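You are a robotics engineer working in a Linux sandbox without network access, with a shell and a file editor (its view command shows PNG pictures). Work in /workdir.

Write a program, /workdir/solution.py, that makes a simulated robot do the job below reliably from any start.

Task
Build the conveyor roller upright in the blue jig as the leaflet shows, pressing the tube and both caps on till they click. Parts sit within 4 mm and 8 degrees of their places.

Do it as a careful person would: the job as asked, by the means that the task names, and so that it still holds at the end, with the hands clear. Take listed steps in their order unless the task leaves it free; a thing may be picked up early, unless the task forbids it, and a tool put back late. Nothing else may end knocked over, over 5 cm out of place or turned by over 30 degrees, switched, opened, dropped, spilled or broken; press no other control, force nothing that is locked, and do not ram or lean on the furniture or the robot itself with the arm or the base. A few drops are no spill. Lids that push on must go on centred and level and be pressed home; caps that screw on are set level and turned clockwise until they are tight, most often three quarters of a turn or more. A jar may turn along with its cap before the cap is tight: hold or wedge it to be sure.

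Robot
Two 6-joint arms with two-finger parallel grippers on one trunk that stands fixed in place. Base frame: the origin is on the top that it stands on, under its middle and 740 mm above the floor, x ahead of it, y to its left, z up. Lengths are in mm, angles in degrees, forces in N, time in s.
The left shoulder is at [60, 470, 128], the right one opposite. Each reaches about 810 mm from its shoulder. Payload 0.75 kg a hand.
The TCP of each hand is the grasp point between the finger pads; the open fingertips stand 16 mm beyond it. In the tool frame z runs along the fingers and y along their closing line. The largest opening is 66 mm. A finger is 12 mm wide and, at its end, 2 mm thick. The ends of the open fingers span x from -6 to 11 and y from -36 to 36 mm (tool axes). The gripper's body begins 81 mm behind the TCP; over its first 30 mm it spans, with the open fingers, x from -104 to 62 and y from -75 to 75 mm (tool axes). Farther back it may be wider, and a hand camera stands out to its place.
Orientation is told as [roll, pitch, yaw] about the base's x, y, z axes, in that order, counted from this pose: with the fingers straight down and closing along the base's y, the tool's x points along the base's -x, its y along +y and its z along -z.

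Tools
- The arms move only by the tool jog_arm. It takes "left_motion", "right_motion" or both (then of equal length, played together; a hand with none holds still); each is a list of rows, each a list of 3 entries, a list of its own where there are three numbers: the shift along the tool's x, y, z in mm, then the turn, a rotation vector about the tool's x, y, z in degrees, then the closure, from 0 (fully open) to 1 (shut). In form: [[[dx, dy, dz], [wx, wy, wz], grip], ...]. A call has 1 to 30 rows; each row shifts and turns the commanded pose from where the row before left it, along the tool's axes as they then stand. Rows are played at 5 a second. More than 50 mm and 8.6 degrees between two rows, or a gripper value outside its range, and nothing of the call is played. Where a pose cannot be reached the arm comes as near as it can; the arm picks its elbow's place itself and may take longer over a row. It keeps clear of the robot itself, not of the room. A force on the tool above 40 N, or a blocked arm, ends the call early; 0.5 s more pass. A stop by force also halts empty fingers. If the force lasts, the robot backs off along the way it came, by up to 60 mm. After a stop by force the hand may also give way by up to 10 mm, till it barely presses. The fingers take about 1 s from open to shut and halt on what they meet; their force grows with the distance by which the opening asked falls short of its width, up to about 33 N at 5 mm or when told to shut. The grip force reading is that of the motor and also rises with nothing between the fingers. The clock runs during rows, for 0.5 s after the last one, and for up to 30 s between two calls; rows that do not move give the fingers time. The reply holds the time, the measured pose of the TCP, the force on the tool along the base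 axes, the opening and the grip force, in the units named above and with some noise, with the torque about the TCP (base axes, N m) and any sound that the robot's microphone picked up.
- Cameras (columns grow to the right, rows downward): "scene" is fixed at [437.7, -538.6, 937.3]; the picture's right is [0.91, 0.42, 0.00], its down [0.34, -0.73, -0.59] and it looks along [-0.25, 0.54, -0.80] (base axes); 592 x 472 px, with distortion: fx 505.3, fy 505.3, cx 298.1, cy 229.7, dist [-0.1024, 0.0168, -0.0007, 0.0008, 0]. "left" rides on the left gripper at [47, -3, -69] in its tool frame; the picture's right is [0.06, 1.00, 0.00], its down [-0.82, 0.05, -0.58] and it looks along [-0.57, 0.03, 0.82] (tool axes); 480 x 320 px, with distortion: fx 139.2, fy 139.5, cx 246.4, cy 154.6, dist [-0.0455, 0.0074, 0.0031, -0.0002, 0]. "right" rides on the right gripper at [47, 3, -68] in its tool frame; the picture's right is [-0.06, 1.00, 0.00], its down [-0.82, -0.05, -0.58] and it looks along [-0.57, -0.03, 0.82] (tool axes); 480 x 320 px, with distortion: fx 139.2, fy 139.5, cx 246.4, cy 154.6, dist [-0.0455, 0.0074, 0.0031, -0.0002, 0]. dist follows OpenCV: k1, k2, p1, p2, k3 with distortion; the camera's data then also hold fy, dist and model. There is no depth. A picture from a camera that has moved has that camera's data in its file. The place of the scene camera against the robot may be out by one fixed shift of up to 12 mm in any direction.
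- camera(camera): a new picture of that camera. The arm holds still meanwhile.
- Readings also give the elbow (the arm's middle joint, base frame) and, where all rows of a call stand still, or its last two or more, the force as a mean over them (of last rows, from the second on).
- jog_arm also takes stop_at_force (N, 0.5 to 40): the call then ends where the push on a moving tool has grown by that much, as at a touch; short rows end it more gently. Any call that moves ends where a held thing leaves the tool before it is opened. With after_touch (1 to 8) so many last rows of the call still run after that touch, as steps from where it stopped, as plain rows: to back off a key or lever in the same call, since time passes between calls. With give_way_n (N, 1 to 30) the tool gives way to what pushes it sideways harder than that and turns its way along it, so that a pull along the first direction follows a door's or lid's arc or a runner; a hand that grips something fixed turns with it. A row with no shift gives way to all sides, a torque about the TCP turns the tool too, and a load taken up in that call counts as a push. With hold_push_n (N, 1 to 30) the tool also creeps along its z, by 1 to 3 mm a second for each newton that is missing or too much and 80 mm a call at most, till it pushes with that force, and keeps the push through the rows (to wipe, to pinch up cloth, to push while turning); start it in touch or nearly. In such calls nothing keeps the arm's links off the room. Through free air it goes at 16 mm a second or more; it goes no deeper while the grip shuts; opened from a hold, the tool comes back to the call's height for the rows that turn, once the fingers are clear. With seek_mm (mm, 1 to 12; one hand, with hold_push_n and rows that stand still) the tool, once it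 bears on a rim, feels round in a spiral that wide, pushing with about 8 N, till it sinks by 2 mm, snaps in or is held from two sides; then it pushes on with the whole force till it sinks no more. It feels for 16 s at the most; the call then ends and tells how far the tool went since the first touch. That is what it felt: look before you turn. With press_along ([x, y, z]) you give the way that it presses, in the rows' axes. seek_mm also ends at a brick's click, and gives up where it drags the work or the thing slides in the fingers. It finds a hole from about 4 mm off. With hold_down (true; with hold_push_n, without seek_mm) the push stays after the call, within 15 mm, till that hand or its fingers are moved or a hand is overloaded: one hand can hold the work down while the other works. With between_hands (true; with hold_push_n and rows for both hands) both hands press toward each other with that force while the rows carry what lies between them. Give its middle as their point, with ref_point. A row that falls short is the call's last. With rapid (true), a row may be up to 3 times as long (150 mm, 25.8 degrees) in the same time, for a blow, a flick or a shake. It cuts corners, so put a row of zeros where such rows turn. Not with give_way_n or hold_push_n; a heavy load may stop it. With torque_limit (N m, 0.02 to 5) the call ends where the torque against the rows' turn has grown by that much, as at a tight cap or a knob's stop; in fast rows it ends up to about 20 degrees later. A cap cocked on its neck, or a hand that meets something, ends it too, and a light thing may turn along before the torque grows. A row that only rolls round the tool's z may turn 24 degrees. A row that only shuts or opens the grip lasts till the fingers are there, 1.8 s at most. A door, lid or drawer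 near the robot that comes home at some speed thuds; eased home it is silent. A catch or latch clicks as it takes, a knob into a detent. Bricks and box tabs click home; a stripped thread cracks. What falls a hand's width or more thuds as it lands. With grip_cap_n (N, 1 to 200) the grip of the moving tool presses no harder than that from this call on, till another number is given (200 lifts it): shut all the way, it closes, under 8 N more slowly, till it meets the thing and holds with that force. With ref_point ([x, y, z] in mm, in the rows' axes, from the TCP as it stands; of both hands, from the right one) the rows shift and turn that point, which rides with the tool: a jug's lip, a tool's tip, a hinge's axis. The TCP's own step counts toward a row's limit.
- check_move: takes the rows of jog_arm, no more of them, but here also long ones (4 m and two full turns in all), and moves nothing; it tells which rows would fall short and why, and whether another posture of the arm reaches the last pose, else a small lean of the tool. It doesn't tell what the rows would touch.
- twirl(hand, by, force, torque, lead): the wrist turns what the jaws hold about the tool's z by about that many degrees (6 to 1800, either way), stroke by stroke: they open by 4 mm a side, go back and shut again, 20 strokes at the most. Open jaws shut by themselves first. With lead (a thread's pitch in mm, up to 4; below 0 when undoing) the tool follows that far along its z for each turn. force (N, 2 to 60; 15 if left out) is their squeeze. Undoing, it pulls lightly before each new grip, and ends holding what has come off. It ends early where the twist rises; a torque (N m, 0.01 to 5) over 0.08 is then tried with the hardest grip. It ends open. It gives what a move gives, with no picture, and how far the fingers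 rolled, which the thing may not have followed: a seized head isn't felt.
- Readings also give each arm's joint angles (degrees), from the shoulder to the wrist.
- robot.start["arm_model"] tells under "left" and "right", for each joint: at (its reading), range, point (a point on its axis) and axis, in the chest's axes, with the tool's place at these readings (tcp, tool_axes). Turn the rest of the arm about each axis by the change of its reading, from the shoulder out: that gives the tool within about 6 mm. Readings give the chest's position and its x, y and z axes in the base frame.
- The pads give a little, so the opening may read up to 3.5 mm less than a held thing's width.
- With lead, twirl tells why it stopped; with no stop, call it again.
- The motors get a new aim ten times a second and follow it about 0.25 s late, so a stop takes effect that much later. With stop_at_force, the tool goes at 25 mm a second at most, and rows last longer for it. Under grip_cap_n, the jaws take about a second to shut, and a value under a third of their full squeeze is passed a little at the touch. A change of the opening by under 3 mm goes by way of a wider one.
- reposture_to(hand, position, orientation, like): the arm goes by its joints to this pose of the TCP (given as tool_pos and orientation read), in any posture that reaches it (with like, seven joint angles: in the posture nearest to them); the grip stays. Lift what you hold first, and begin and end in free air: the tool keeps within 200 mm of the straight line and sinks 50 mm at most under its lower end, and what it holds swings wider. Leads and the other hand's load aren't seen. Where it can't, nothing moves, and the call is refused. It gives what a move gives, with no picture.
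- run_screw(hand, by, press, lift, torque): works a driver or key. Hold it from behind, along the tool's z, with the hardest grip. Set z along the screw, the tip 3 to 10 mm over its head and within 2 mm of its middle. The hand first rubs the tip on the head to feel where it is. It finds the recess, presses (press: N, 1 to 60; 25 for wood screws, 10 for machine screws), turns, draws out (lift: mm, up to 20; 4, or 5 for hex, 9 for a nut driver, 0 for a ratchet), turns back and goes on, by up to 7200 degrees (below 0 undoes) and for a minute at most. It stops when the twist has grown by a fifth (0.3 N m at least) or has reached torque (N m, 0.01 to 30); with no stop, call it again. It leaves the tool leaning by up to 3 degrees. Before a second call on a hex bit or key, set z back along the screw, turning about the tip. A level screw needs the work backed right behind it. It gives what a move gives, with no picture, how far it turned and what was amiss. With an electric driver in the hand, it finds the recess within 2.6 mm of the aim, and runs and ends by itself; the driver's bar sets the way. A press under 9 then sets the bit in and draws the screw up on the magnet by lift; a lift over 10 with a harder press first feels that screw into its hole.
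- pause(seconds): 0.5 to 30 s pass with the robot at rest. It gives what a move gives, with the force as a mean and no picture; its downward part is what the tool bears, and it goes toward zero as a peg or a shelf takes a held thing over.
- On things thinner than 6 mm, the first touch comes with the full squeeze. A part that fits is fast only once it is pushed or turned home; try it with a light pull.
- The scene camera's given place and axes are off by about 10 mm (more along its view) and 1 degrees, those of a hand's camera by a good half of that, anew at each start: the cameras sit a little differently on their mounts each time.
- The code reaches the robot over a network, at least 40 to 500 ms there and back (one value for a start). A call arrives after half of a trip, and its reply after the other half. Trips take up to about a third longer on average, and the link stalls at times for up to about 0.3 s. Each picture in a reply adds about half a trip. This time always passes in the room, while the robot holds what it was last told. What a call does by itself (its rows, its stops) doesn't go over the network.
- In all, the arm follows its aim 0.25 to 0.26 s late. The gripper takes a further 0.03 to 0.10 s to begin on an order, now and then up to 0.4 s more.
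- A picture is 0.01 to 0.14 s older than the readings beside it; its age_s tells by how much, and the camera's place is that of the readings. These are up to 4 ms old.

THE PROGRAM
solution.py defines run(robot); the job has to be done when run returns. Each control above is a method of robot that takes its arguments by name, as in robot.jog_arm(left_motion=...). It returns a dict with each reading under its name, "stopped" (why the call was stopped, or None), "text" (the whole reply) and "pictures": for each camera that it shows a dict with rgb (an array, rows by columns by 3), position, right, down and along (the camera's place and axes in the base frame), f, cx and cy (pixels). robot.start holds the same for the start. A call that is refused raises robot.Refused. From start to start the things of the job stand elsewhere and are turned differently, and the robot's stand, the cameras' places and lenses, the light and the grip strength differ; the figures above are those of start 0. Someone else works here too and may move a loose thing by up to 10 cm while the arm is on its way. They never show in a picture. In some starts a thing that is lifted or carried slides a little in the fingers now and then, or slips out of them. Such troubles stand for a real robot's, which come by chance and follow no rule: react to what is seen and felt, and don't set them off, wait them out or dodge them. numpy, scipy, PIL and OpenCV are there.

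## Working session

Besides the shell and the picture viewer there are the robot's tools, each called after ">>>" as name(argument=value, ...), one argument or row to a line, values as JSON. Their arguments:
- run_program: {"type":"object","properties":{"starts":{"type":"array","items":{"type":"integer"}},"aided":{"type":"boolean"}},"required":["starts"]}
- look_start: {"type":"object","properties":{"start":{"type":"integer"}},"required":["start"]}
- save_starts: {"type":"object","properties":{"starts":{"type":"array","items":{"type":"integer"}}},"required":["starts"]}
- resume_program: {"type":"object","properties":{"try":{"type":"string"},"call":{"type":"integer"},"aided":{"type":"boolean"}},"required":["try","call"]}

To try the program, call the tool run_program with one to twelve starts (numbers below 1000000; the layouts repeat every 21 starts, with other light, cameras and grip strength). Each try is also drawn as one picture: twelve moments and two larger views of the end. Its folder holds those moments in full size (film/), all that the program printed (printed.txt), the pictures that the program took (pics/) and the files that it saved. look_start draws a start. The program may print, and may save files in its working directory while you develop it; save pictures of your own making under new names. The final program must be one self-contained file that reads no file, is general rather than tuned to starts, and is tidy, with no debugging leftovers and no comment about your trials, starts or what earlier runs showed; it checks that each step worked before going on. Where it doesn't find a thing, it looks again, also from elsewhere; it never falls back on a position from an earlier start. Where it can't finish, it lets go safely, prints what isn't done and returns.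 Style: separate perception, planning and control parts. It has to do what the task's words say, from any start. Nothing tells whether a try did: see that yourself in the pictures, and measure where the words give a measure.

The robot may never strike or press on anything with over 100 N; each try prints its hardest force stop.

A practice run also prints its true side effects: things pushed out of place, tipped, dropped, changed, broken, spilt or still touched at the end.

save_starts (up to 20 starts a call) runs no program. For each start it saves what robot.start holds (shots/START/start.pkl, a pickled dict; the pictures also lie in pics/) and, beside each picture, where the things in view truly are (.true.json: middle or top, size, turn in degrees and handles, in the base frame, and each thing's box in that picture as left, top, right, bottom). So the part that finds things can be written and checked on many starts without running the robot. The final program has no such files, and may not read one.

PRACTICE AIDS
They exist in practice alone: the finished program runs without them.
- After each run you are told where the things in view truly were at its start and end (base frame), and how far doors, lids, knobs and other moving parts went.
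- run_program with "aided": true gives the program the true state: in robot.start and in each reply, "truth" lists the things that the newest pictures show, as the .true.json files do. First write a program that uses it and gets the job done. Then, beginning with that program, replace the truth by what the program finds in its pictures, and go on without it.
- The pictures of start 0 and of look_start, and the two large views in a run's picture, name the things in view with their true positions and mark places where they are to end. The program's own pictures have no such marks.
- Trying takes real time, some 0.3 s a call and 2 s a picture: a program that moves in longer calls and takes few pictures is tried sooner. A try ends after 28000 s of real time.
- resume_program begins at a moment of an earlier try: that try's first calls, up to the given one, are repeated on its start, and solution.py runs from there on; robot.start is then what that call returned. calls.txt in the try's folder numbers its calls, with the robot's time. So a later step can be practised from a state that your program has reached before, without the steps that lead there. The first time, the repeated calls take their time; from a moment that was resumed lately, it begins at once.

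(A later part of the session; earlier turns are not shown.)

View /workdir/pics/m0.png

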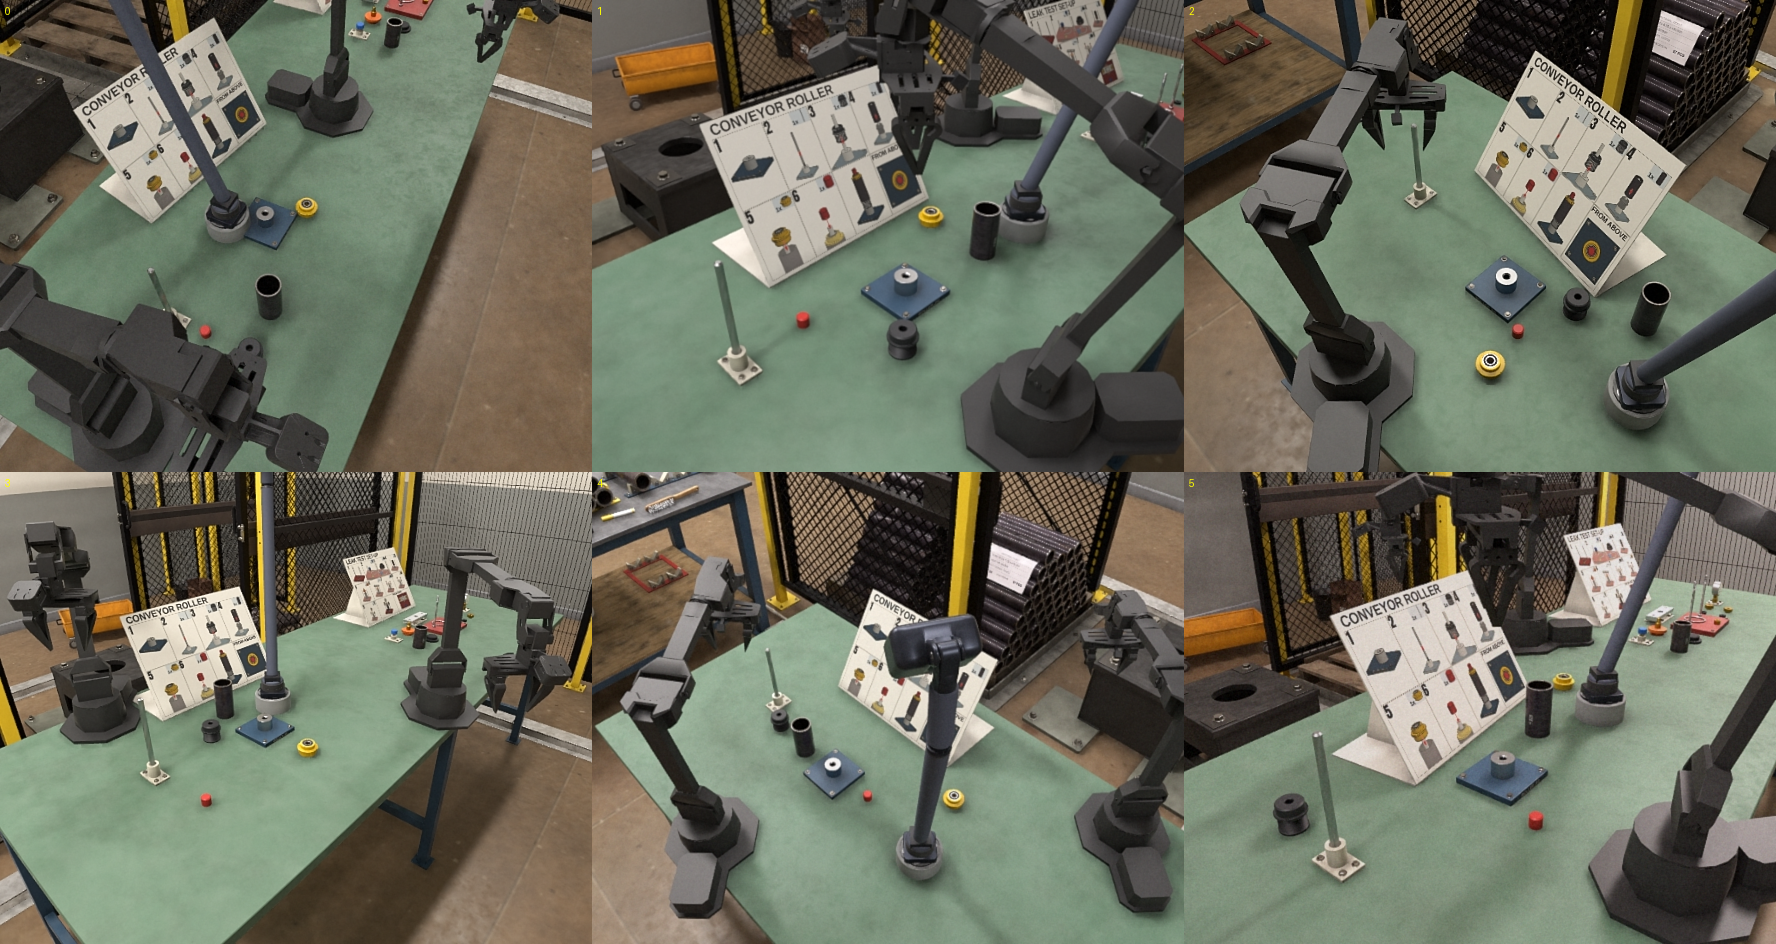

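View /workdir/pics/m1.png

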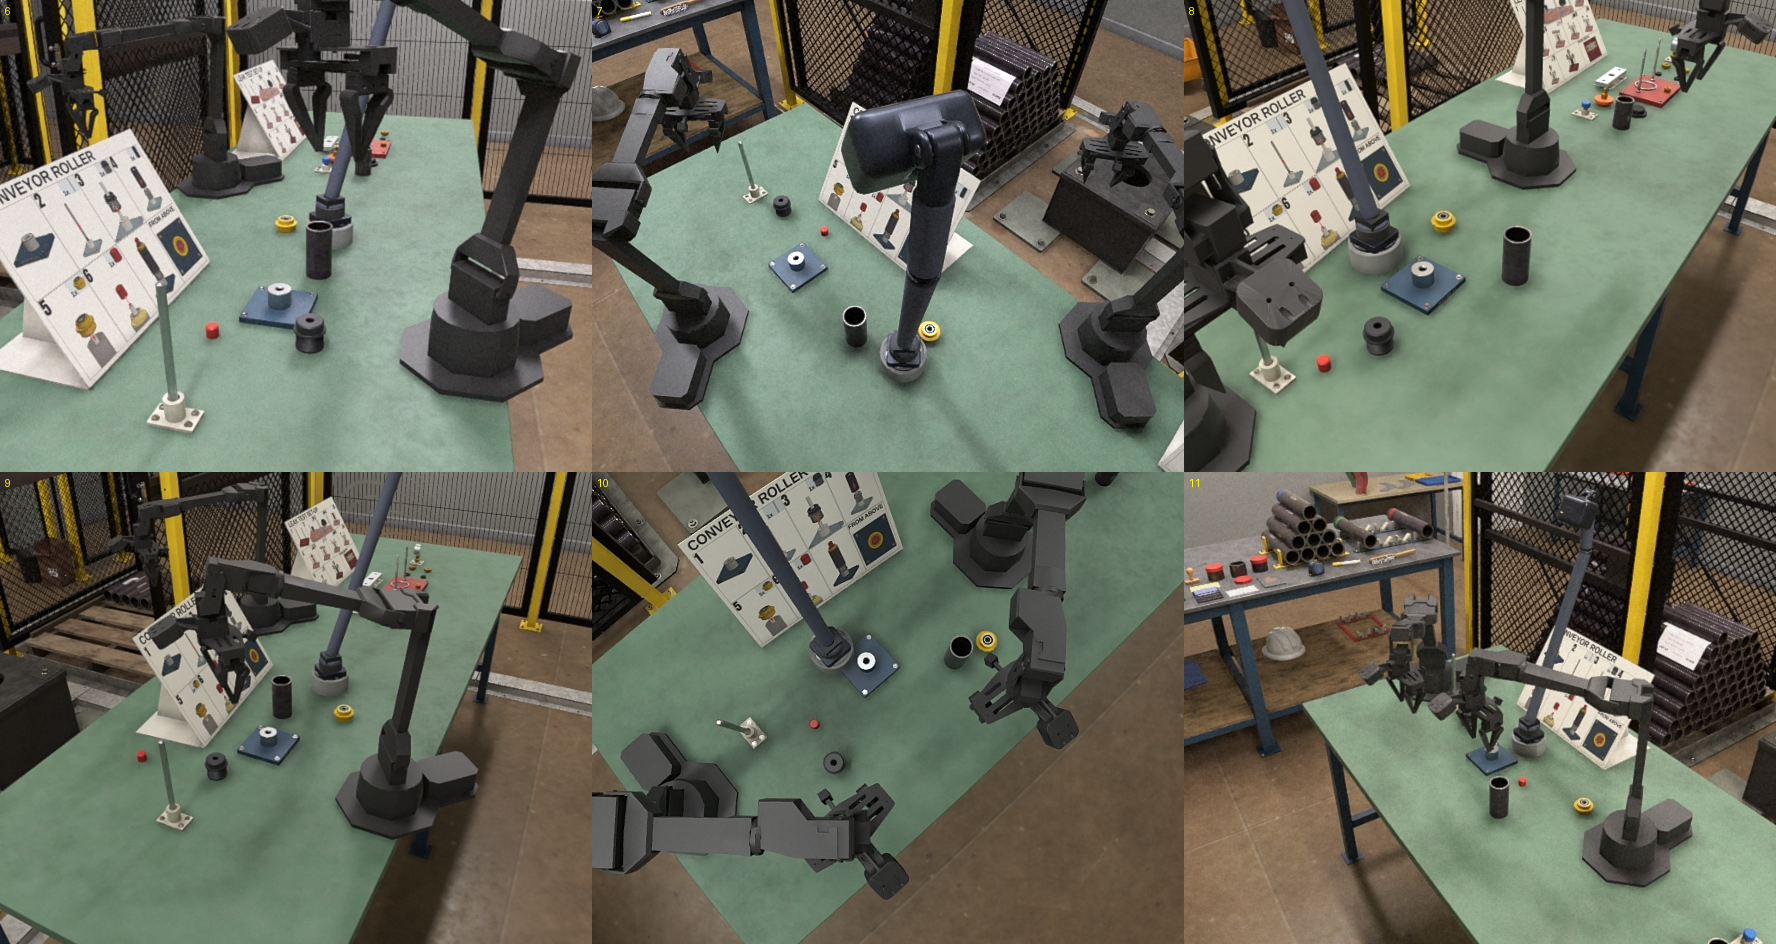

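View /workdir/pics/m2.png

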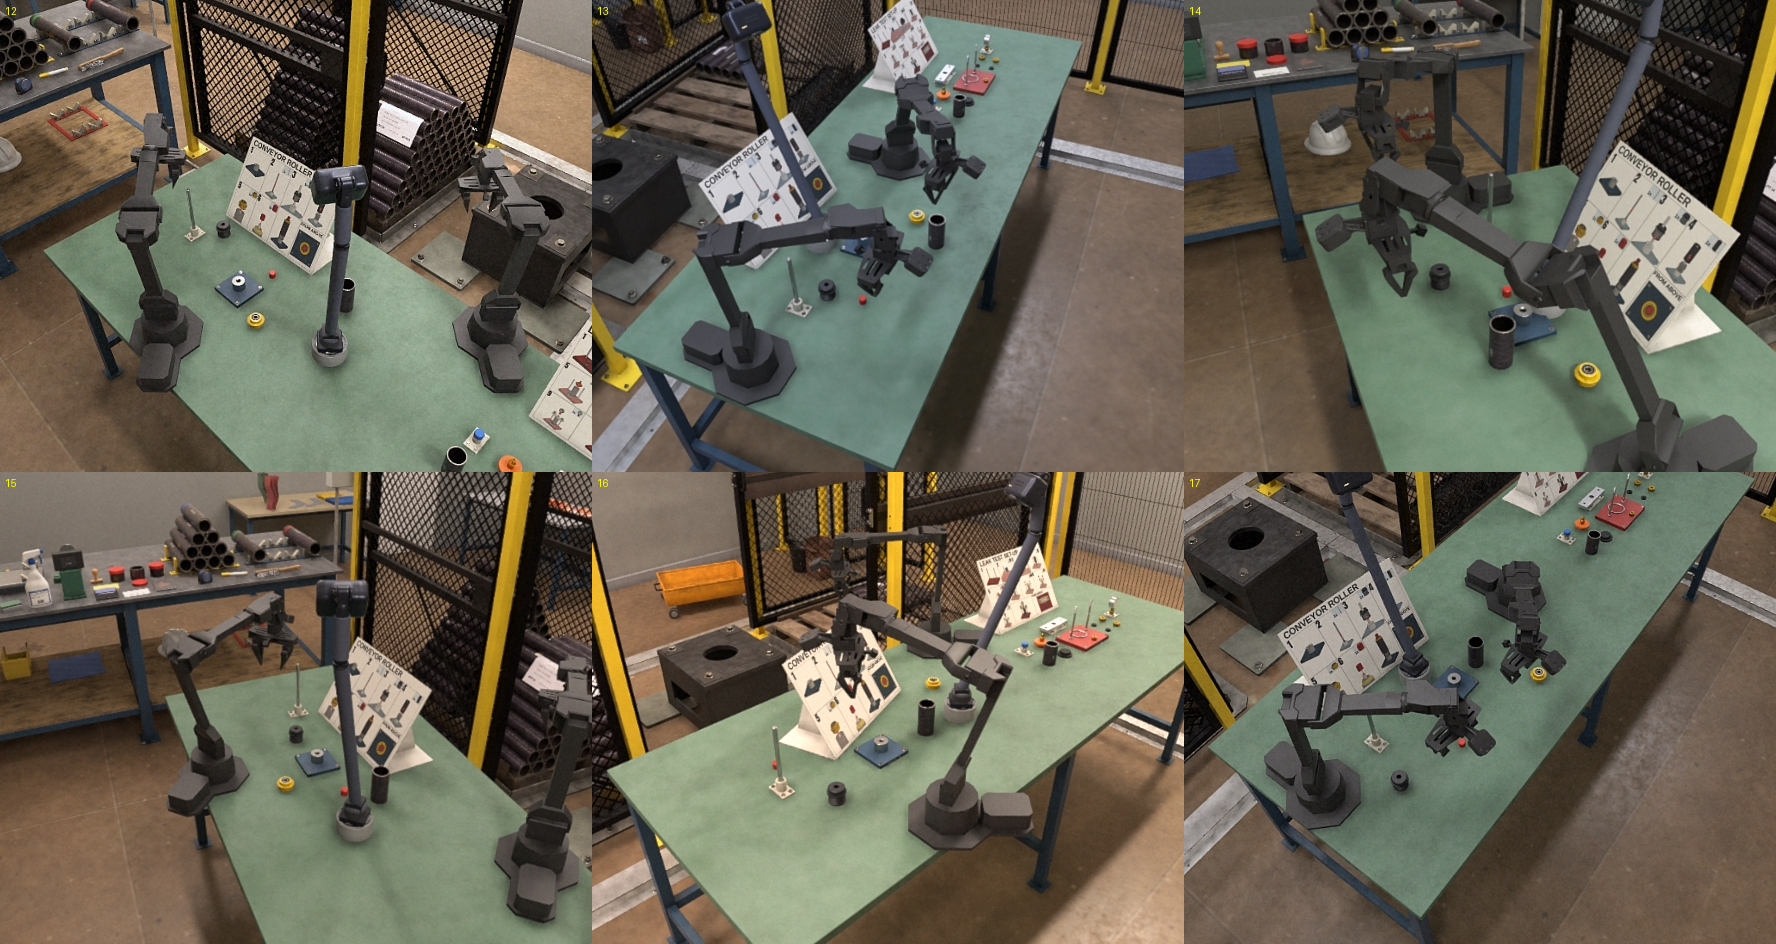

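>>> look_start(
  start=1,
)

```text
time: 0.0
left_tool_pos: [236.6, 345.5, 351.2]
left_orientation: [0.3, 0.3, -0.1]
left_contact_force: [-0.6, -0.4, 0.7]
left_wrist_torque: [-0.01, 0.0, 0.03]
left_gripper_width: 66.0
left_grip_force: 0.2
left_joint angles: [35.2, -21.9, 0.0, 87.8, -0.1, 114.6, 35.1]
left_elbow: [14.1, 502.9, 429.1]
right_tool_pos: [396.1, -469.7, 204.6]
right_orientation: [-0.1, 0.5, -0.1]
right_contact_force: [0.2, -1.0, 0.7]
right_wrist_torque: [0.02, 0.01, -0.02]
right_gripper_width: 66.0
right_grip_force: 0.2
right_joint angles: [0.1, -3.9, 0.0, 99.1, -0.1, 85.3, 0.1]
right_elbow: [99.0, -470.1, 430.9]
chest position: [-0.2, 0.0, 127.9]
chest axes: [[1.0, 0.0, 0.0], [0.0, 1.0, 0.0], [0.0, 0.0, 1.0]]
pictures: runs/003_start1/pics/000_scene.png, runs/003_start1/pics/000_right.png, runs/003_start1/pics/000_left.png
```

View /workdir/runs/003_start1/pics/000_scene.png

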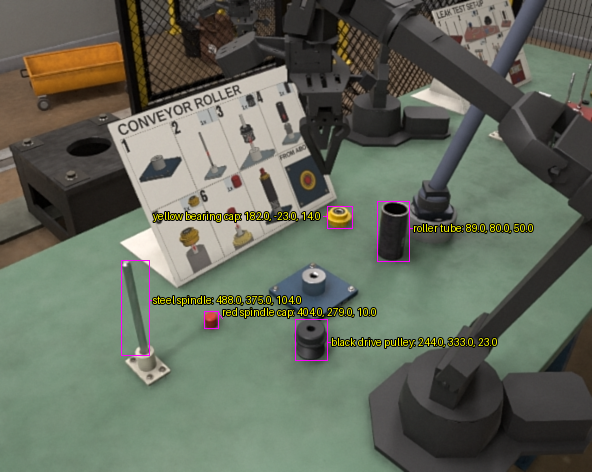

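```bash
cd /workdir; python3 -c "
from PIL import Image, ImageDraw
W=Image.new('RGB',(480*4,320*3))
for j,(i,c) in enumerate([(1,'left'),(2,'left'),(4,'left'),(5,'left'),(6,'left'),(9,'left'),(10,'left'),(10,'right'),(11,'left'),(13,'right'),(18,'left'),(3,'right')]):
    im=Image.open(f'shots/{i}/pics/000_{c}.png').convert('RGB'); ImageDraw.Draw(im).text((5,5),str(i)+c,fill=(255,255,0))
    W.paste(im,((j%4)*480,(j//4)*320))
W.save('pics/h.png')
im=Image.open('shots/1/pics/000_scene.png'); im.crop((100,50,460,400)).resize((1440,1400),Image.LANCZOS).save('pics/leaf1.png')
"
```

```text
(no output)
```

View /workdir/pics/h.png

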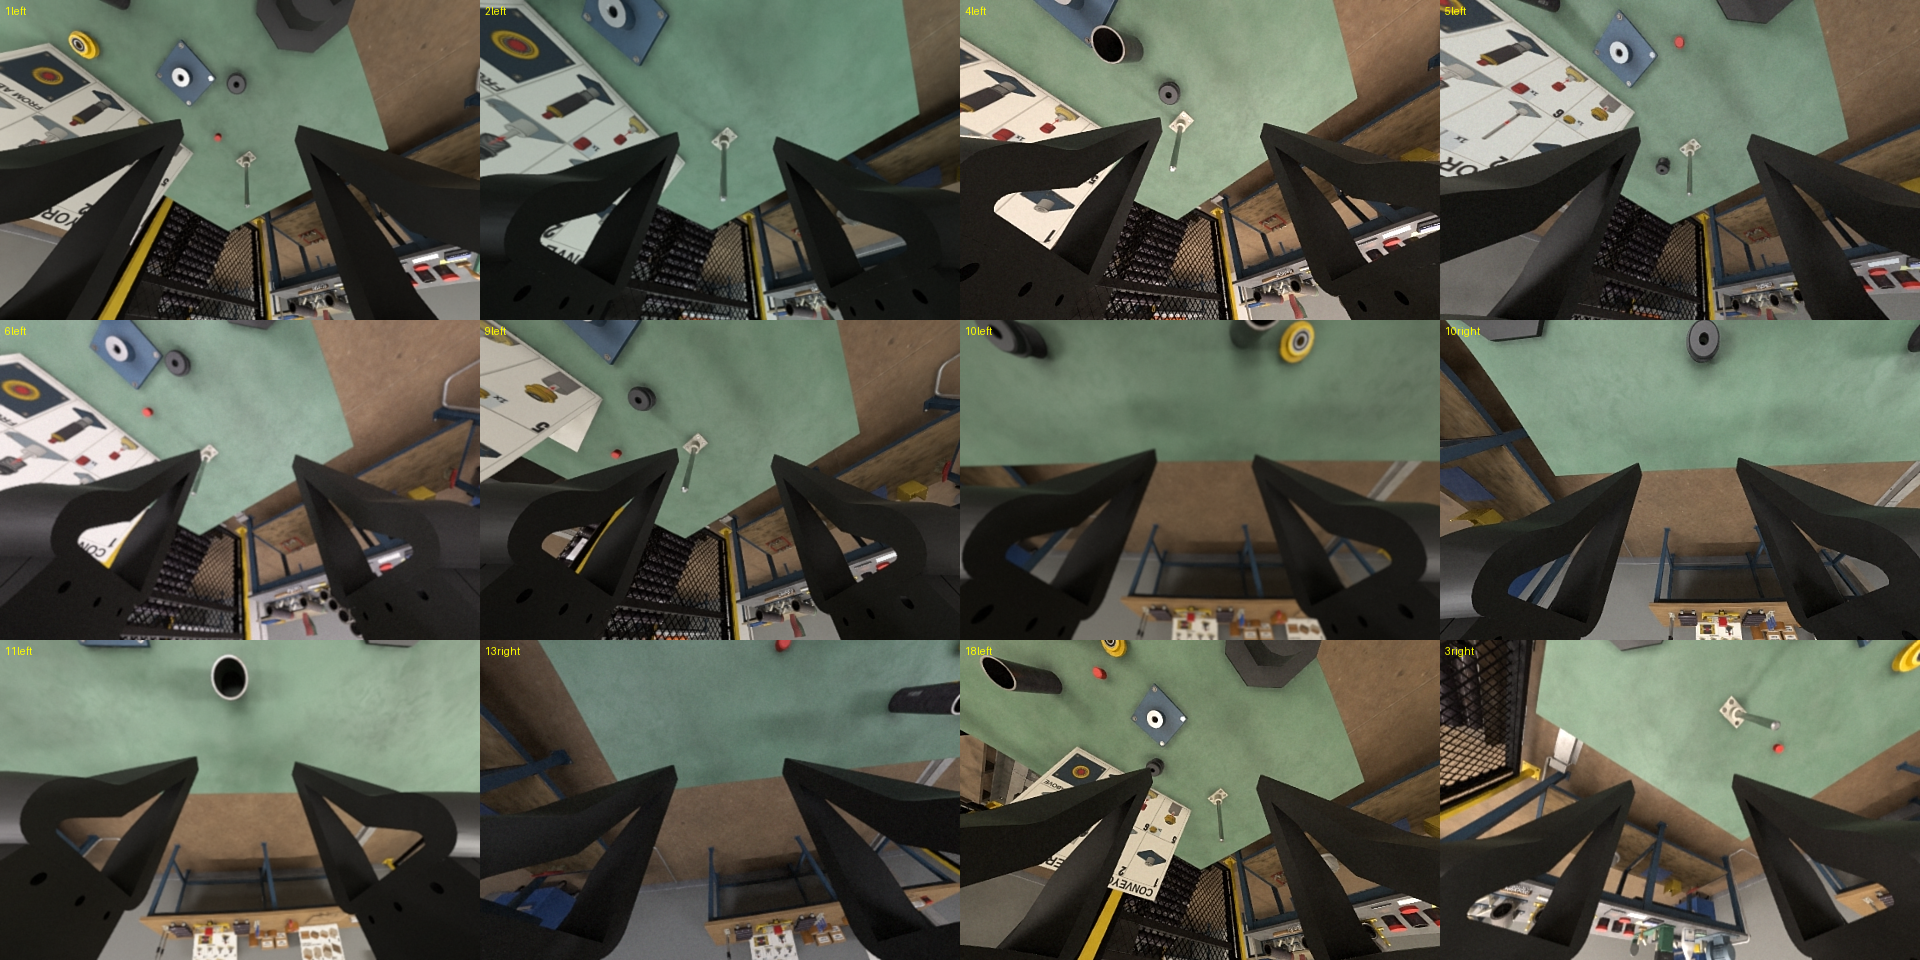

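View /workdir/pics/leaf1.png

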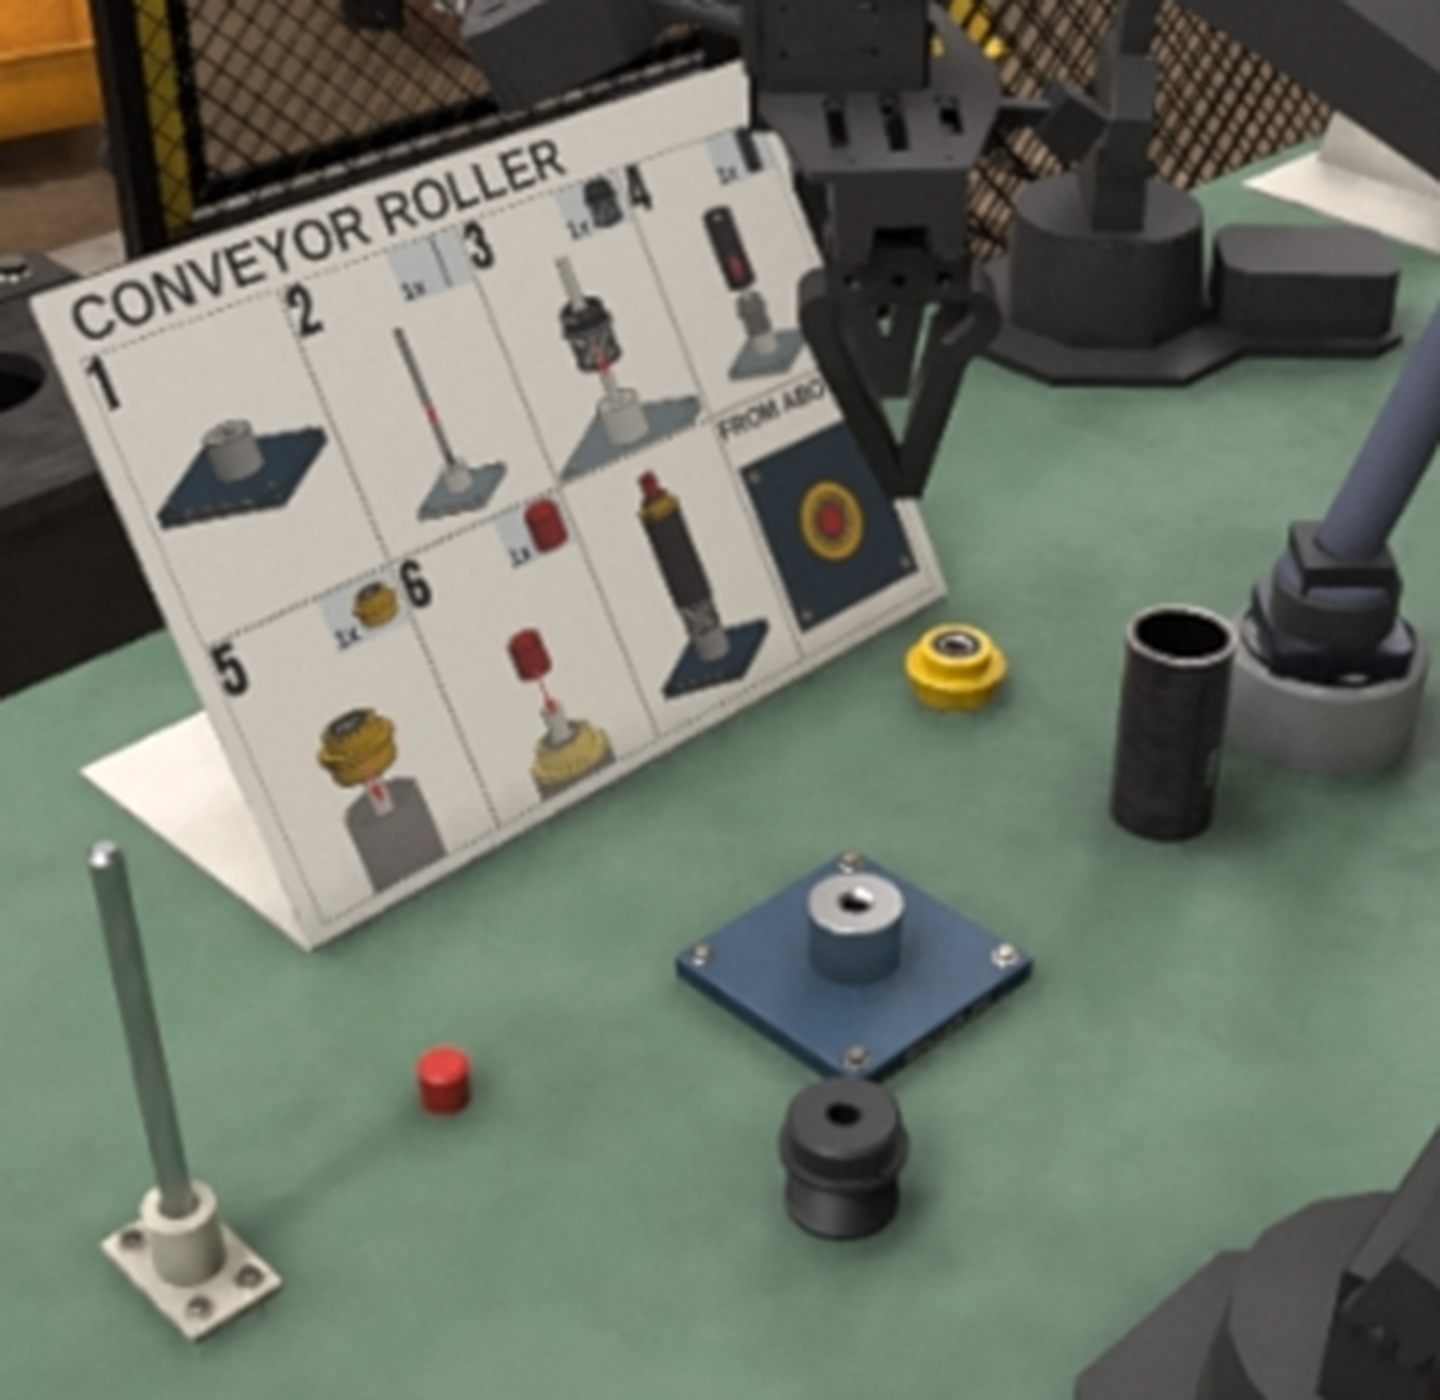

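```bash
mkdir -p /workdir/dev; cd /workdir; cat > dev/base.py <<'EOF'
import numpy as np, pickle, os, time
from scipy.spatial.transform import Rotation as Rot
np.set_printoptions(precision=1, suppress=True, linewidth=200)
R0=np.diag([-1.,1,-1])
def rpy2R(o): return Rot.from_euler('xyz',o,degrees=True).as_matrix()@R0
def R2rpy(R): return Rot.from_matrix(R@R0).as_euler('xyz',degrees=True)
def rv(R): return Rot.from_matrix(R).as_rotvec(degrees=True)
def ex(w): return Rot.from_rotvec(w,degrees=True).as_matrix()
LOG=[]
class Arm:
    def __init__(s,robot,side):
        s.robot=robot; s.side=side; s.r=robot.start; s.p,s.R=s.pose(); s.g=0.0
    def pose(s): return np.array(s.r[s.side+'_tool_pos']), rpy2R(s.r[s.side+'_orientation'])
    def rows(s,p,R,step=30,ang=6,n=None):
        w=rv(s.R.T@R); d=np.array(p)-s.p
        n=n or max(1,int(np.ceil(max(np.linalg.norm(d)/step,np.linalg.norm(w)/ang))))
        rows=[];Rc=s.R
        for i in range(n):
            rows.append([list(map(float,Rc.T@d/n)),list(map(float,w/n)),s.g]); Rc=Rc@ex(w/n)
        return rows
    def go(s,p,R=None,step=30,ang=6,n=None,hold=0,tag='',**kw):
        R=s.R if R is None else R
        rows=s.rows(p,R,step,ang,n)+[[[0,0,0],[0,0,0],s.g]]*hold
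        for i in range(0,len(rows),30):
            s.r=s.robot.jog_arm(**{s.side+'_motion':rows[i:i+30]},**kw)
        s.p=np.array(p,float); s.R=R
        s.show(tag); return s.r
    def show(s,tag=''):
        p,R=s.pose(); r=s.r; k=s.side
        print(tag,'t',r['time'],'cmd',s.p,'err',p-s.p,'rot',rv(R@s.R.T),'F',r[k+'_contact_force'],'w',r[k+'_gripper_width'],r[k+'_grip_force'],'q',r[k+'_joint angles'],r['stopped'] or '',list(r.get('pictures',{})))
    def grip(s,g,**kw):
        s.g=g; s.r=s.robot.jog_arm(**{s.side+'_motion':[[[0,0,0],[0,0,0],g]]},**kw); s.show('grip')
    def pic(s,cam=None,tag=''):
        r=s.robot.camera(camera=cam or s.side); LOG.append((tag,cam or s.side,r,s.r)); return r
def dump(): pickle.dump(LOG,open('log.pkl','wb'))
def truth(r): return {t['name'].split()[0]:np.array(t['centre']) for t in r['truth']['things']} if isinstance(r['truth'],dict) else {t['name'].split()[0]:np.array(t['centre']) for t in r['truth']}
EOF
cat > dev/e1.py <<'EOF'
def run(robot):
    print(os.getcwd(), os.listdir('.'), os.path.exists('/workdir/dev/base.py'), [m for m in dir(robot) if m[0]!='_'])
    print(robot.start['truth'])
    a=Arm(robot,'left')
    a.go(a.p+[0,0,0.],tag='zero'); print(a.r['text'], a.r.keys())
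    a.go([250,260,300],rpy2R([0,0,-45]),tag='go')
    for i in range(3): a.go(a.p,tag='zero')
    r=a.pic(); print(r['text'], r.keys(), r['truth'])
    for d in [[1,0,0]]*8+[[-1,0,0]]*12+[[0,1,0]]*8+[[0,-1,0]]*12+[[0,0,1]]*8+[[0,0,-1]]*12:
        a.go(a.p+d,tag=str(d))
    for z in (200,120,70):
        a.go([255,235,z],tag='z'); a.pic()
    a.pic('scene')
    a.go([255,235,200])
    for yaw in (0,45,90,-45,-90):
        a.go([255,235,200],rpy2R([0,0,yaw]),tag='yaw'); a.pic()
    a.go([255,235,200],rpy2R([0,0,-45]),tag='yaw'); a.pic()
    for g in (.25,.5,.75,1,0):
        a.grip(g); a.pic()
    print(robot.check_move(left_motion=[[[0,500,0],[0,0,0],0]]))
    dump()
EOF
cat dev/base.py dev/e1.py > solution.py
```

```text
(no output)
```

>>> run_program(
  starts=[1],
  aided=true,
)

```text
start 1: the program ran to its end; ended at 112 s after 97 calls; force stops 0; side effects: none; picture: runs/004_start1/film.png
truly, at the start (base frame, mm): steel spindle middle [488.0, 375.0, 104.0], turned -135.0 degrees; black drive pulley middle [244.0, 333.0, 23.0], turned -147.0 degrees; roller tube middle [89.0, 80.0, 50.0], turned -128.0 degrees; yellow bearing cap middle [182.0, -23.0, 14.0], turned 94.0 degrees; red spindle cap middle [404.0, 279.0, 10.0], turned -70.0 degrees
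truly, at the end (base frame, mm): steel spindle middle [488.0, 375.0, 104.0], turned -135.0 degrees; black drive pulley middle [244.0, 333.0, 23.0], turned -147.0 degrees; roller tube middle [89.0, 80.0, 50.0], turned -128.0 degrees; yellow bearing cap middle [182.0, -23.0, 14.0], turned 94.0 degrees; red spindle cap middle [404.0, 279.0, 10.0], turned -70.0 degrees; leaflet middle [396.0, -26.0, 133.0], turned -134.0 degrees
 0.1 q [50.4, -9.0, 0.0, 106.5, -0.2, 83.5, 5.9]  []
yaw t 98.5 cmd [255. 235. 200.] err [-0.3 -0.7 -5.5] rot [1.  0.4 0.7] F [1.6, -1.2, -0.5] w 66.0 0.1 q [50.6, -9.0, 0.0, 106.5, -0.3, 83.5, -38.7]  []
yaw t 101.5 cmd [255. 235. 200.] err [ 0.3 -0.1 -4.9] rot [ 0.8  0.4 -0.1] F [1.4, -1.2, -0.8] w 66.0 0.0 q [50.4, -9.0, 0.0, 106.5, -0.3, 83.5, 5.3]  []
grip t 103.3 cmd [255. 235. 200.] err [ 0.3 -0.1 -4.8] rot [ 0.9  0.4 -0.1] F [1.6, -1.1, -1.4] w 50.0 0.0 q [50.5, -9.1, 0.0, 106.5, -0.3, 83.5, 5.4]  []
grip t 105.2 cmd [255. 235. 200.] err [ 0.1 -0.3 -4.6] rot [ 0.8  0.3 -0.1] F [0.8, -0.8, -1.2] w 33.0 0.2 q [50.5, -9.1, 0.0, 106.5, -0.3, 83.5, 5.4]  []
grip t 107.1 cmd [255. 235. 200.] err [ 0.5  0.4 -4.5] rot [ 0.9  0.5 -0. ] F [1.2, -1.3, -0.4] w 17.0 0.1 q [50.3, -9.1, 0.0, 106.5, -0.2, 83.7, 5.3]  []
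grip t 108.8 cmd [255. 235. 200.] err [ 0.4  0.1 -4.4] rot [ 0.8  0.4 -0. ] F [-0.5, -0.1, -1.6] w 0.0 25.9 q [50.4, -9.1, 0.0, 106.5, -0.2, 83.7, 5.4]  []
grip t 111.2 cmd [255. 235. 200.] err [ 0.5  0.  -4.1] rot [ 0.9  0.4 -0. ] F [0.6, 0.1, -0.6] w 66.0 0.1 q [50.4, -9.2, 0.0, 106.4, -0.3, 83.7, 5.4]  []
{'stopped': None, 'text': 'left hand would fall short: row 1 (row 1: the arm is stretched; short by 24.0 mm and 0.0 degrees; no clear posture reaches the last pose from here; it does with the tool turned by [21.0, -21.0, 0.0] degrees about the base axes)', 'left hand would fall short': 'row 1 (row 1: the arm is stretched; short by 24.0 mm and 0.0 degrees; no clear posture reaches the last pose from here; it does with the tool turned by [21.0, -21.0, 0.0] degrees about the base axes)', 'truth': [{'name': 'steel spindle', 'centre': [488.0, 375.0, 104.0], 'size': [12.0, 12.0, 195.0], 'yaw': -135.0, 'tilt': 0, 'foot_top_z': [6.0, 201.0]}, {'name': 'black drive pulley', 'centre': [244.0, 333.0, 23.0], 'size': [50.0, 50.0, 46.0], 'yaw': -147.0, 'tilt': 0, 'foot_top_z': [0.0, 46.0]}, {'name': 'roller tube', 'centre': [89.0, 80.0, 50.0], 'size': [50.0, 50.0, 100.0], 'yaw': -128.0, 'tilt': 0, 'foot_top_z': [0.0, 100.0]}, {'name': 'yellow bearing cap', 'centre': [182.0, -23.0, 14.0], 'size': [50.0, 50.0, 28.0], 'yaw': 94.0, 'tilt': 0, 'foot_top_z': [0.0, 28.0]}, {'name': 'red spindle cap', 'centre': [404.0, 279.0, 10.0], 'size': [21.0, 21.0, 20.0], 'yaw': -70.0, 'tilt': 0, 'foot_top_z': [0.0, 20.0]}, {'name': 'leaflet', 'centre': [396.0, -26.0, 133.0], 'size': [420.0, 193.0, 265.0], 'yaw': -134.0, 'tilt': 0, 'foot_top_z': [0.0, 265.0]}], 'pictures': {}}
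```

```bash
cd /workdir/runs/004_start1; ls . pics film | head -80; cut -c1-230 printed.txt | sed -n '1,45p' | cut -c1-260; sed -n '46,125p' printed.txt | sed 's/w 6.*q/q/' | cut -c1-170 | awk 'NR%2==0'; head -5 calls.txt
```

```text
.:
calls.txt
film
film.png
log.pkl
pics
printed.txt
solution.py

film:
00_0s.png
01_11s.png
02_21s.png
03_27s.png
04_37s.png
05_48s.png
06_59s.png
07_70s.png
08_79s.png
09_86s.png
10_102s.png
11_112s.png

pics:
000_left.json
000_left.png
000_right.json
000_right.png
000_scene.json
000_scene.png
007_left.json
007_left.png
081_left.json
081_left.png
084_left.json
084_left.png
086_left.json
086_left.png
087_scene.json
087_scene.png
090_left.json
090_left.png
093_left.json
093_left.png
095_left.json
095_left.png
098_left.json
098_left.png
100_left.json
100_left.png
103_left.json
103_left.png
105_left.json
105_left.png
107_left.json
107_left.png
110_left.json
110_left.png
112_left.json
112_left.png
114_left.json
114_left.png
/workdir/runs/004_start1 ['.link', 'solution.py', 'printed.txt', 'pics'] True ['Refused', 'start']
[{'name': 'steel spindle', 'centre': [488.0, 375.0, 104.0], 'size': [12.0, 12.0, 195.0], 'yaw': -135.0, 'tilt': 0, 'foot_top_z': [6.0, 201.0]}, {'name': 'black drive pulley', 'centre': [244.0, 333.0, 23.0], 'size': [50.0, 50.0, 46
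zero t 0.9 cmd [236.6 345.5 351.2] err [0.  0.  0.1] rot [0. 0. 0.] F [-0.6, 0.5, -0.8] w 66.0 0.1 q [35.3, -21.9, 0.0, 87.8, -0.1, 114.6, 35.1]  []
time: 0.9
left_tool_pos: [236.6, 345.5, 351.3]
left_orientation: [0.3, 0.3, -0.1]
left_contact_force: [-0.6, 0.5, -0.8]
left_mean force: [-0.38, 0.27, -0.85]
left_wrist_torque: [0.0, -0.03, -0.01]
left_gripper_width: 66.0
left_grip_force: 0.1
left_joint angles: [35.3, -21.9, 0.0, 87.8, -0.1, 114.6, 35.1]
left_elbow: [14.1, 502.9, 429.1]
right_tool_pos: [396.1, -469.7, 204.6]
right_orientation: [-0.1, 0.5, -0.1]
right_contact_force: [-0.2, 0.6, 0.2]
right_mean force: [0.02, -0.4, 0.42]
right_wrist_torque: [-0.02, 0.11, 0.0]
right_gripper_width: 66.0
right_grip_force: 0.0
right_joint angles: [0.1, -3.9, 0.0, 99.1, -0.1, 85.3, 0.1]
right_elbow: [99.0, -470.1, 430.9]
left joints allow a turn about the tool's z of: [210.0, -140.0]
chest position: [-0.2, 0.0, 127.9]
chest axes: [[1.0, 0.0, 0.0], [0.0, 1.0, 0.0], [0.0, 0.0, 1.0]] dict_keys(['stopped', 'text', 'time', 'left_tool_pos', 'left_orientation', 'left_contact_force', 'left_mean force', 'left_wrist_torque', 'left_gripper_width', 'left_g
go t 3.4 cmd [250. 260. 300.] err [-0.6  2.6  2.9] rot [-0.1 -0.2  0.5] F [-0.8, 0.6, 1.2] w 66.0 0.1 q [47.7, -13.4, 0.0, 90.1, -0.1, 103.1, 3.1]  []
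zero t 4.5 cmd [250. 260. 300.] err [-0.6  2.1  2.5] rot [-0.1 -0.2  0.4] F [-0.9, 2.0, 1.4] w 66.0 0.0 q [47.7, -13.3, 0.0, 90.1, -0.1, 103.1, 3.0]  []
zero t 5.5 cmd [250. 260. 300.] err [-0.5  2.   2.3] rot [-0.1 -0.2  0.4] F [-0.9, 0.8, 1.6] w 66.0 0.1 q [47.7, -13.3, 0.0, 90.1, -0.1, 103.0, 3.0]  []
zero t 6.6 cmd [250. 260. 300.] err [-0.5  1.9  2.2] rot [ 0.  -0.1  0.4] F [-1.3, 2.1, 1.4] w 66.0 0.1 q [47.7, -13.3, 0.0, 90.2, -0.1, 103.0, 3.0]  []
taken dict_keys(['stopped', 'text', 'taken', 'truth', 'pictures']) [{'name': 'steel spindle', 'centre': [488.0, 375.0, 104.0], 'size': [12.0, 12.0, 195.0], 'yaw': -135.0, 'tilt': 0, 'foot_top_z': [6.0, 201.0]}, {'name': 'black dri
[1, 0, 0] t 8.3 cmd [251. 260. 300.] err [-1.4  1.7  2. ] rot [ 0.  -0.1  0.2] F [-1.1, 0.8, 0.2] w 66.0 0.1 q [47.7, -13.3, 0.0, 90.2, -0.1, 103.0, 2.9]  []
[1, 0, 0] t 9.4 cmd [252. 260. 300.] err [-1.7  0.8  0.3] rot [0.2 0.1 0.2] F [-3.1, 3.1, -3.4] w 66.0 0.1 q [47.7, -12.9, 0.0, 90.2, -0.1, 103.0, 2.9]  []
[1, 0, 0] t 10.6 cmd [253. 260. 300.] err [-2.4  0.8  0.3] rot [0.2 0.1 0.1] F [-3.1, 2.5, -2.3] w 66.0 0.0 q [47.7, -12.9, 0.0, 90.1, -0.1, 103.0, 2.7]  []
[1, 0, 0] t 11.7 cmd [254. 260. 300.] err [-2.5  0.3 -1.1] rot [0.4 0.2 0.1] F [-4.4, 3.5, -5.5] w 66.0 0.1 q [47.6, -12.6, 0.0, 90.1, -0.1, 103.0, 2.6]  []
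[1, 0, 0] t 12.7 cmd [255. 260. 300.] err [-3.2  0.3 -0.8] rot [0.3 0.1 0.1] F [-2.6, 3.7, -3.8] w 66.0 0.0 q [47.6, -12.6, 0.0, 90.0, -0.1, 103.0, 2.6]  []
[1, 0, 0] t 13.8 cmd [256. 260. 300.] err [-3.1  0.9 -0.6] rot [0.3 0.1 0.1] F [-4.3, 3.1, -4.9] w 66.0 0.1 q [47.3, -12.6, 0.0, 90.0, -0.1, 103.0, 2.4]  []
[1, 0, 0] t 14.8 cmd [257. 260. 300.] err [-3.   0.7 -0.9] rot [0.4 0.2 0.1] F [-3.6, 4.2, -4.9] w 66.0 0.1 q [47.2, -12.4, 0.0, 89.9, -0.1, 102.9, 2.2]  []
[1, 0, 0] t 15.9 cmd [258. 260. 300.] err [-2.5  0.9 -1.2] rot [0.4 0.2 0.1] F [-4.3, 4.4, -4.8] w 66.0 0.1 q [47.0, -12.2, 0.0, 89.8, -0.1, 102.9, 2.0]  []
[-1, 0, 0] t 17.0 cmd [257. 260. 300.] err [-1.1  1.  -1. ] rot [0.3 0.1 0.1] F [-2.8, 1.8, -1.8] w 66.0 0.2 q [46.9, -12.2, 0.0, 89.7, -0.1, 102.9, 2.0]  []
[-1, 0, 0] t 18.0 cmd [256. 260. 300.] err [-0.2  0.7 -0.8] rot [0.3 0.1 0.1] F [0.6, -0.3, 1.7] w 66.0 0.0 q [47.0, -12.2, 0.0, 89.7, -0.1, 102.8, 2.0]  []
[-1, 0, 0] t 19.1 cmd [255. 260. 300.] err [ 0.7  0.5 -0.9] rot [ 0.2  0.1 -0. ] F [1.0, 0.5, 1.6] w 66.0 0.1 q [47.0, -12.2, 0.0, 89.7, -0.1, 102.8, 2.0]  []
[-1, 0, 0] t 20.1 cmd [254. 260. 300.] err [ 1.1  0.  -0.8] rot [ 0.2  0.1 -0. ] F [0.7, -0.5, 1.3] w 66.0 0.0 q [47.1, -12.2, 0.0, 89.7, -0.1, 102.8, 2.1]  []
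[-1, 0, 0] t 21.2 cmd [253. 260. 300.] err [ 1.6 -0.4 -0.9] rot [ 0.3  0.1 -0. ] F [2.2, -0.3, 2.0] w 66.0 0.0 q [47.3, -12.2, 0.0, 89.7, -0.1, 102.8, 2.2]  []
[-1, 0, 0] t 22.3 cmd [252. 260. 300.] err [ 2.  -1.1 -1.2] rot [ 0.3  0.1 -0. ] F [3.1, -3.5, 3.3] w 66.0 0.1 q [47.4, -12.2, 0.0, 89.7, -0.1, 102.8, 2.3]  []
[-1, 0, 0] t 23.3 cmd [251. 260. 300.] err [ 2.4 -1.5 -1.4] rot [ 0.3  0.1 -0. ] F [2.6, -3.0, 3.8] w 66.0 0.0 q [47.6, -12.2, 0.0, 89.8, 0.0, 102.8, 2.5]  []
[-1, 0, 0] t 25.5 cmd [249. 260. 300.] err [ 2.9 -1.5 -3. ] rot [ 0.5  0.4 -0. ] F [3.7, -3.3, 3.1] q [47.8, -12.2, 0.0, 90.1, 0.0, 102.8, 2.8]  []
[-1, 0, 0] t 27.6 cmd [247. 260. 300.] err [ 3.5 -2.1 -3.9] rot [ 0.6  0.5 -0. ] F [4.9, -5.3, 4.7] q [48.2, -12.3, 0.0, 90.3, 0.0, 102.8, 3.1]  []
[0, 1, 0] t 29.8 cmd [246. 261. 300.] err [ 2.7 -3.  -3.7] rot [ 0.6  0.5 -0. ] F [5.3, -5.4, 4.9] q [48.4, -12.5, 0.0, 90.5, 0.0, 102.8, 3.3]  []
[0, 1, 0] t 31.9 cmd [246. 263. 300.] err [ 2.3 -3.9 -3.7] rot [0.6 0.5 0.1] F [3.8, -5.4, 4.8] q [48.3, -12.7, 0.0, 90.7, 0.0, 102.8, 3.3]  []
[0, 1, 0] t 34.1 cmd [246. 265. 300.] err [ 2.5 -4.4 -3.6] rot [0.6 0.5 0.1] F [3.6, -5.2, 5.2] q [48.0, -12.9, 0.0, 90.9, 0.0, 102.8, 3.1]  []
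[0, 1, 0] t 36.2 cmd [246. 267. 300.] err [ 2.2 -4.3 -4.3] rot [0.7 0.6 0.1] F [3.5, -4.9, 3.9] q [47.8, -13.2, 0.0, 91.3, 0.0, 102.8, 2.8]  []
[0, -1, 0] t 38.4 cmd [246. 267. 300.] err [ 2.2 -2.8 -4. ] rot [0.7 0.6 0.1] F [3.8, -4.8, 4.2] q [47.6, -13.3, 0.0, 91.4, 0.0, 102.8, 2.6]  []
[0, -1, 0] t 40.5 cmd [246. 265. 300.] err [ 2.  -1.  -4.1] rot [ 0.7  0.6 -0. ] F [1.5, -0.4, -0.3] q [47.6, -13.4, 0.0, 91.5, 0.0, 102.8, 2.6]  []
[0, -1, 0] t 42.7 cmd [246. 263. 300.] err [ 1.4  0.5 -3.5] rot [ 0.6  0.5 -0. ] F [-0.4, 1.5, -2.5] q [47.8, -13.4, 0.0, 91.4, 0.0, 102.8, 2.8]  []
[0, -1, 0] t 44.8 cmd [246. 261. 300.] err [ 0.5  1.2 -3.1] rot [ 0.6  0.4 -0. ] F [-0.7, 1.6, -2.7] q [48.1, -13.4, 0.0, 91.3, 0.0, 102.9, 3.1]  []
[0, -1, 0] t 47.0 cmd [246. 259. 300.] err [-0.6  1.8 -2.6] rot [ 0.4  0.3 -0. ] F [-2.6, 2.7, -6.0] q [48.5, -13.4, 0.0, 91.1, 0.0, 102.8, 3.5]  []
[0, -1, 0] t 49.2 cmd [246. 257. 300.] err [-1.2  2.4 -1.2] rot [ 0.3  0.1 -0. ] F [-3.8, 5.1, -5.3] q [48.8, -13.4, 0.0, 90.9, 0.0, 102.9, 3.7]  []
[0, 0, 1] t 51.3 cmd [246. 256. 301.] err [-1.3  2.  -1.8] rot [ 0.2  0.1 -0. ] F [-3.0, 5.1, -6.7] q [49.0, -13.2, 0.0, 90.7, 0.0, 102.8, 3.9]  []
[0, 0, 1] t 53.6 cmd [246. 256. 303.] err [-1.2  2.  -1.7] rot [ 0.2  0.1 -0. ] F [-4.4, 3.6, -6.0] q [49.0, -13.2, 0.0, 90.2, 0.0, 103.2, 3.9]  []
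[0, 0, 1] t 55.8 cmd [246. 256. 305.] err [-1.   1.9 -0.8] rot [ 0.2  0.1 -0. ] F [-3.1, 4.9, -5.6] q [49.0, -13.0, 0.0, 89.5, 0.0, 103.7, 3.9]  []
[0, 0, 1] t 58.0 cmd [246. 256. 307.] err [-0.9  1.6 -1.7] rot [ 0.2  0.1 -0. ] F [-4.8, 4.5, -6.2] q [49.0, -12.9, 0.0, 89.2, 0.0, 104.0, 3.9]  []
[0, 0, -1] t 60.1 cmd [246. 256. 307.] err [-0.9  1.7 -1.2] rot [ 0.2  0.1 -0. ] F [-2.9, 4.4, -5.2] q [49.0, -12.9, 0.0, 89.0, 0.0, 104.2, 3.9]  []
[0, 0, -1] t 62.4 cmd [246. 256. 305.] err [-0.9  1.4  1.3] rot [ 0.2  0.1 -0. ] F [-1.3, 1.2, -1.1] q [49.0, -12.8, 0.0, 88.9, 0.0, 104.2, 3.9]  []
[0, 0, -1] t 64.6 cmd [246. 256. 303.] err [0.1 0.2 2.1] rot [-0.1 -0.1  0. ] F [1.5, -1.3, 4.3] q [49.0, -12.8, 0.0, 89.1, 0.0, 103.6, 3.9]  []
[0, 0, -1] t 66.7 cmd [246. 256. 301.] err [ 0.4 -0.3  2.1] rot [-0.1 -0.1  0. ] F [2.3, -1.0, 4.2] q [49.0, -12.8, 0.0, 89.5, 0.0, 103.2, 3.9]  []
[0, 0, -1] t 68.8 cmd [246. 256. 299.] err [ 0.4 -0.3  1.1] rot [0.1 0.1 0. ] F [2.5, -2.8, 4.4] q [49.0, -12.8, 0.0, 90.1, 0.0, 102.8, 3.9]  []
[0, 0, -1] t 71.1 cmd [246. 256. 297.] err [ 0.4 -0.4  1. ] rot [ 0.1 -0.  -0. ] F [0.2, -1.4, 2.4] q [49.0, -12.8, 0.0, 90.5, 0.0, 102.5, 3.9]  []
z t 73.9 cmd [255. 235. 200.] err [1.1 0.5 5.7] rot [-0.4 -0.4  0. ] F [0.8, -1.0, 3.9] q [50.1, -10.2, 0.0, 105.7, 0.0, 84.1, 5.1]  []
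z t 77.8 cmd [255. 235.  70.] err [ 0.5 -2.3  4.7] rot [-0.3 -0.3  0. ] F [0.7, -2.4, 3.0] q [50.5, -2.0, 0.0, 123.2, 0.0, 58.4, 5.4]  []
yaw t 83.2 cmd [255. 235. 200.] err [-0.2  0.7 -8.6] rot [ 1.3  0.9 -0.1] F [0.0, -1.1, -4.0] q [50.3, -8.7, 0.0, 106.8, -0.1, 83.5, 50.2]  []
yaw t 89.4 cmd [255. 235. 200.] err [ 0.7  0.1 -6.7] rot [ 1.1  0.6 -0.2] F [1.6, -2.3, -0.7] q [50.4, -8.8, 0.0, 106.6, -0.2, 83.4, 140.1]  []
yaw t 98.5 cmd [255. 235. 200.] err [-0.3 -0.7 -5.5] rot [1.  0.4 0.7] F [1.6, -1.2, -0.5] q [50.6, -9.0, 0.0, 106.5, -0.3, 83.5, -38.7]  []
grip t 103.3 cmd [255. 235. 200.] err [ 0.3 -0.1 -4.8] rot [ 0.9  0.4 -0.1] F [1.6, -1.1, -1.4] w 50.0 0.0 q [50.5, -9.1, 0.0, 106.5, -0.3, 83.5, 5.4]  []
grip t 107.1 cmd [255. 235. 200.] err [ 0.5  0.4 -4.5] rot [ 0.9  0.5 -0. ] F [1.2, -1.3, -0.4] w 17.0 0.1 q [50.3, -9.1, 0.0, 106.5, -0.2, 83.7, 5.3]  []
grip t 111.2 cmd [255. 235. 200.] err [ 0.5  0.  -4.1] rot [ 0.9  0.4 -0. ] F [0.6, 0.1, -0.6] q [50.4, -9.2, 0.0, 106.4, -0.3, 83.7, 5.4]  []
1 0.9 s jog_arm
2 3.4 s jog_arm
3 4.5 s jog_arm
4 5.5 s jog_arm
5 6.6 s jog_arm
```

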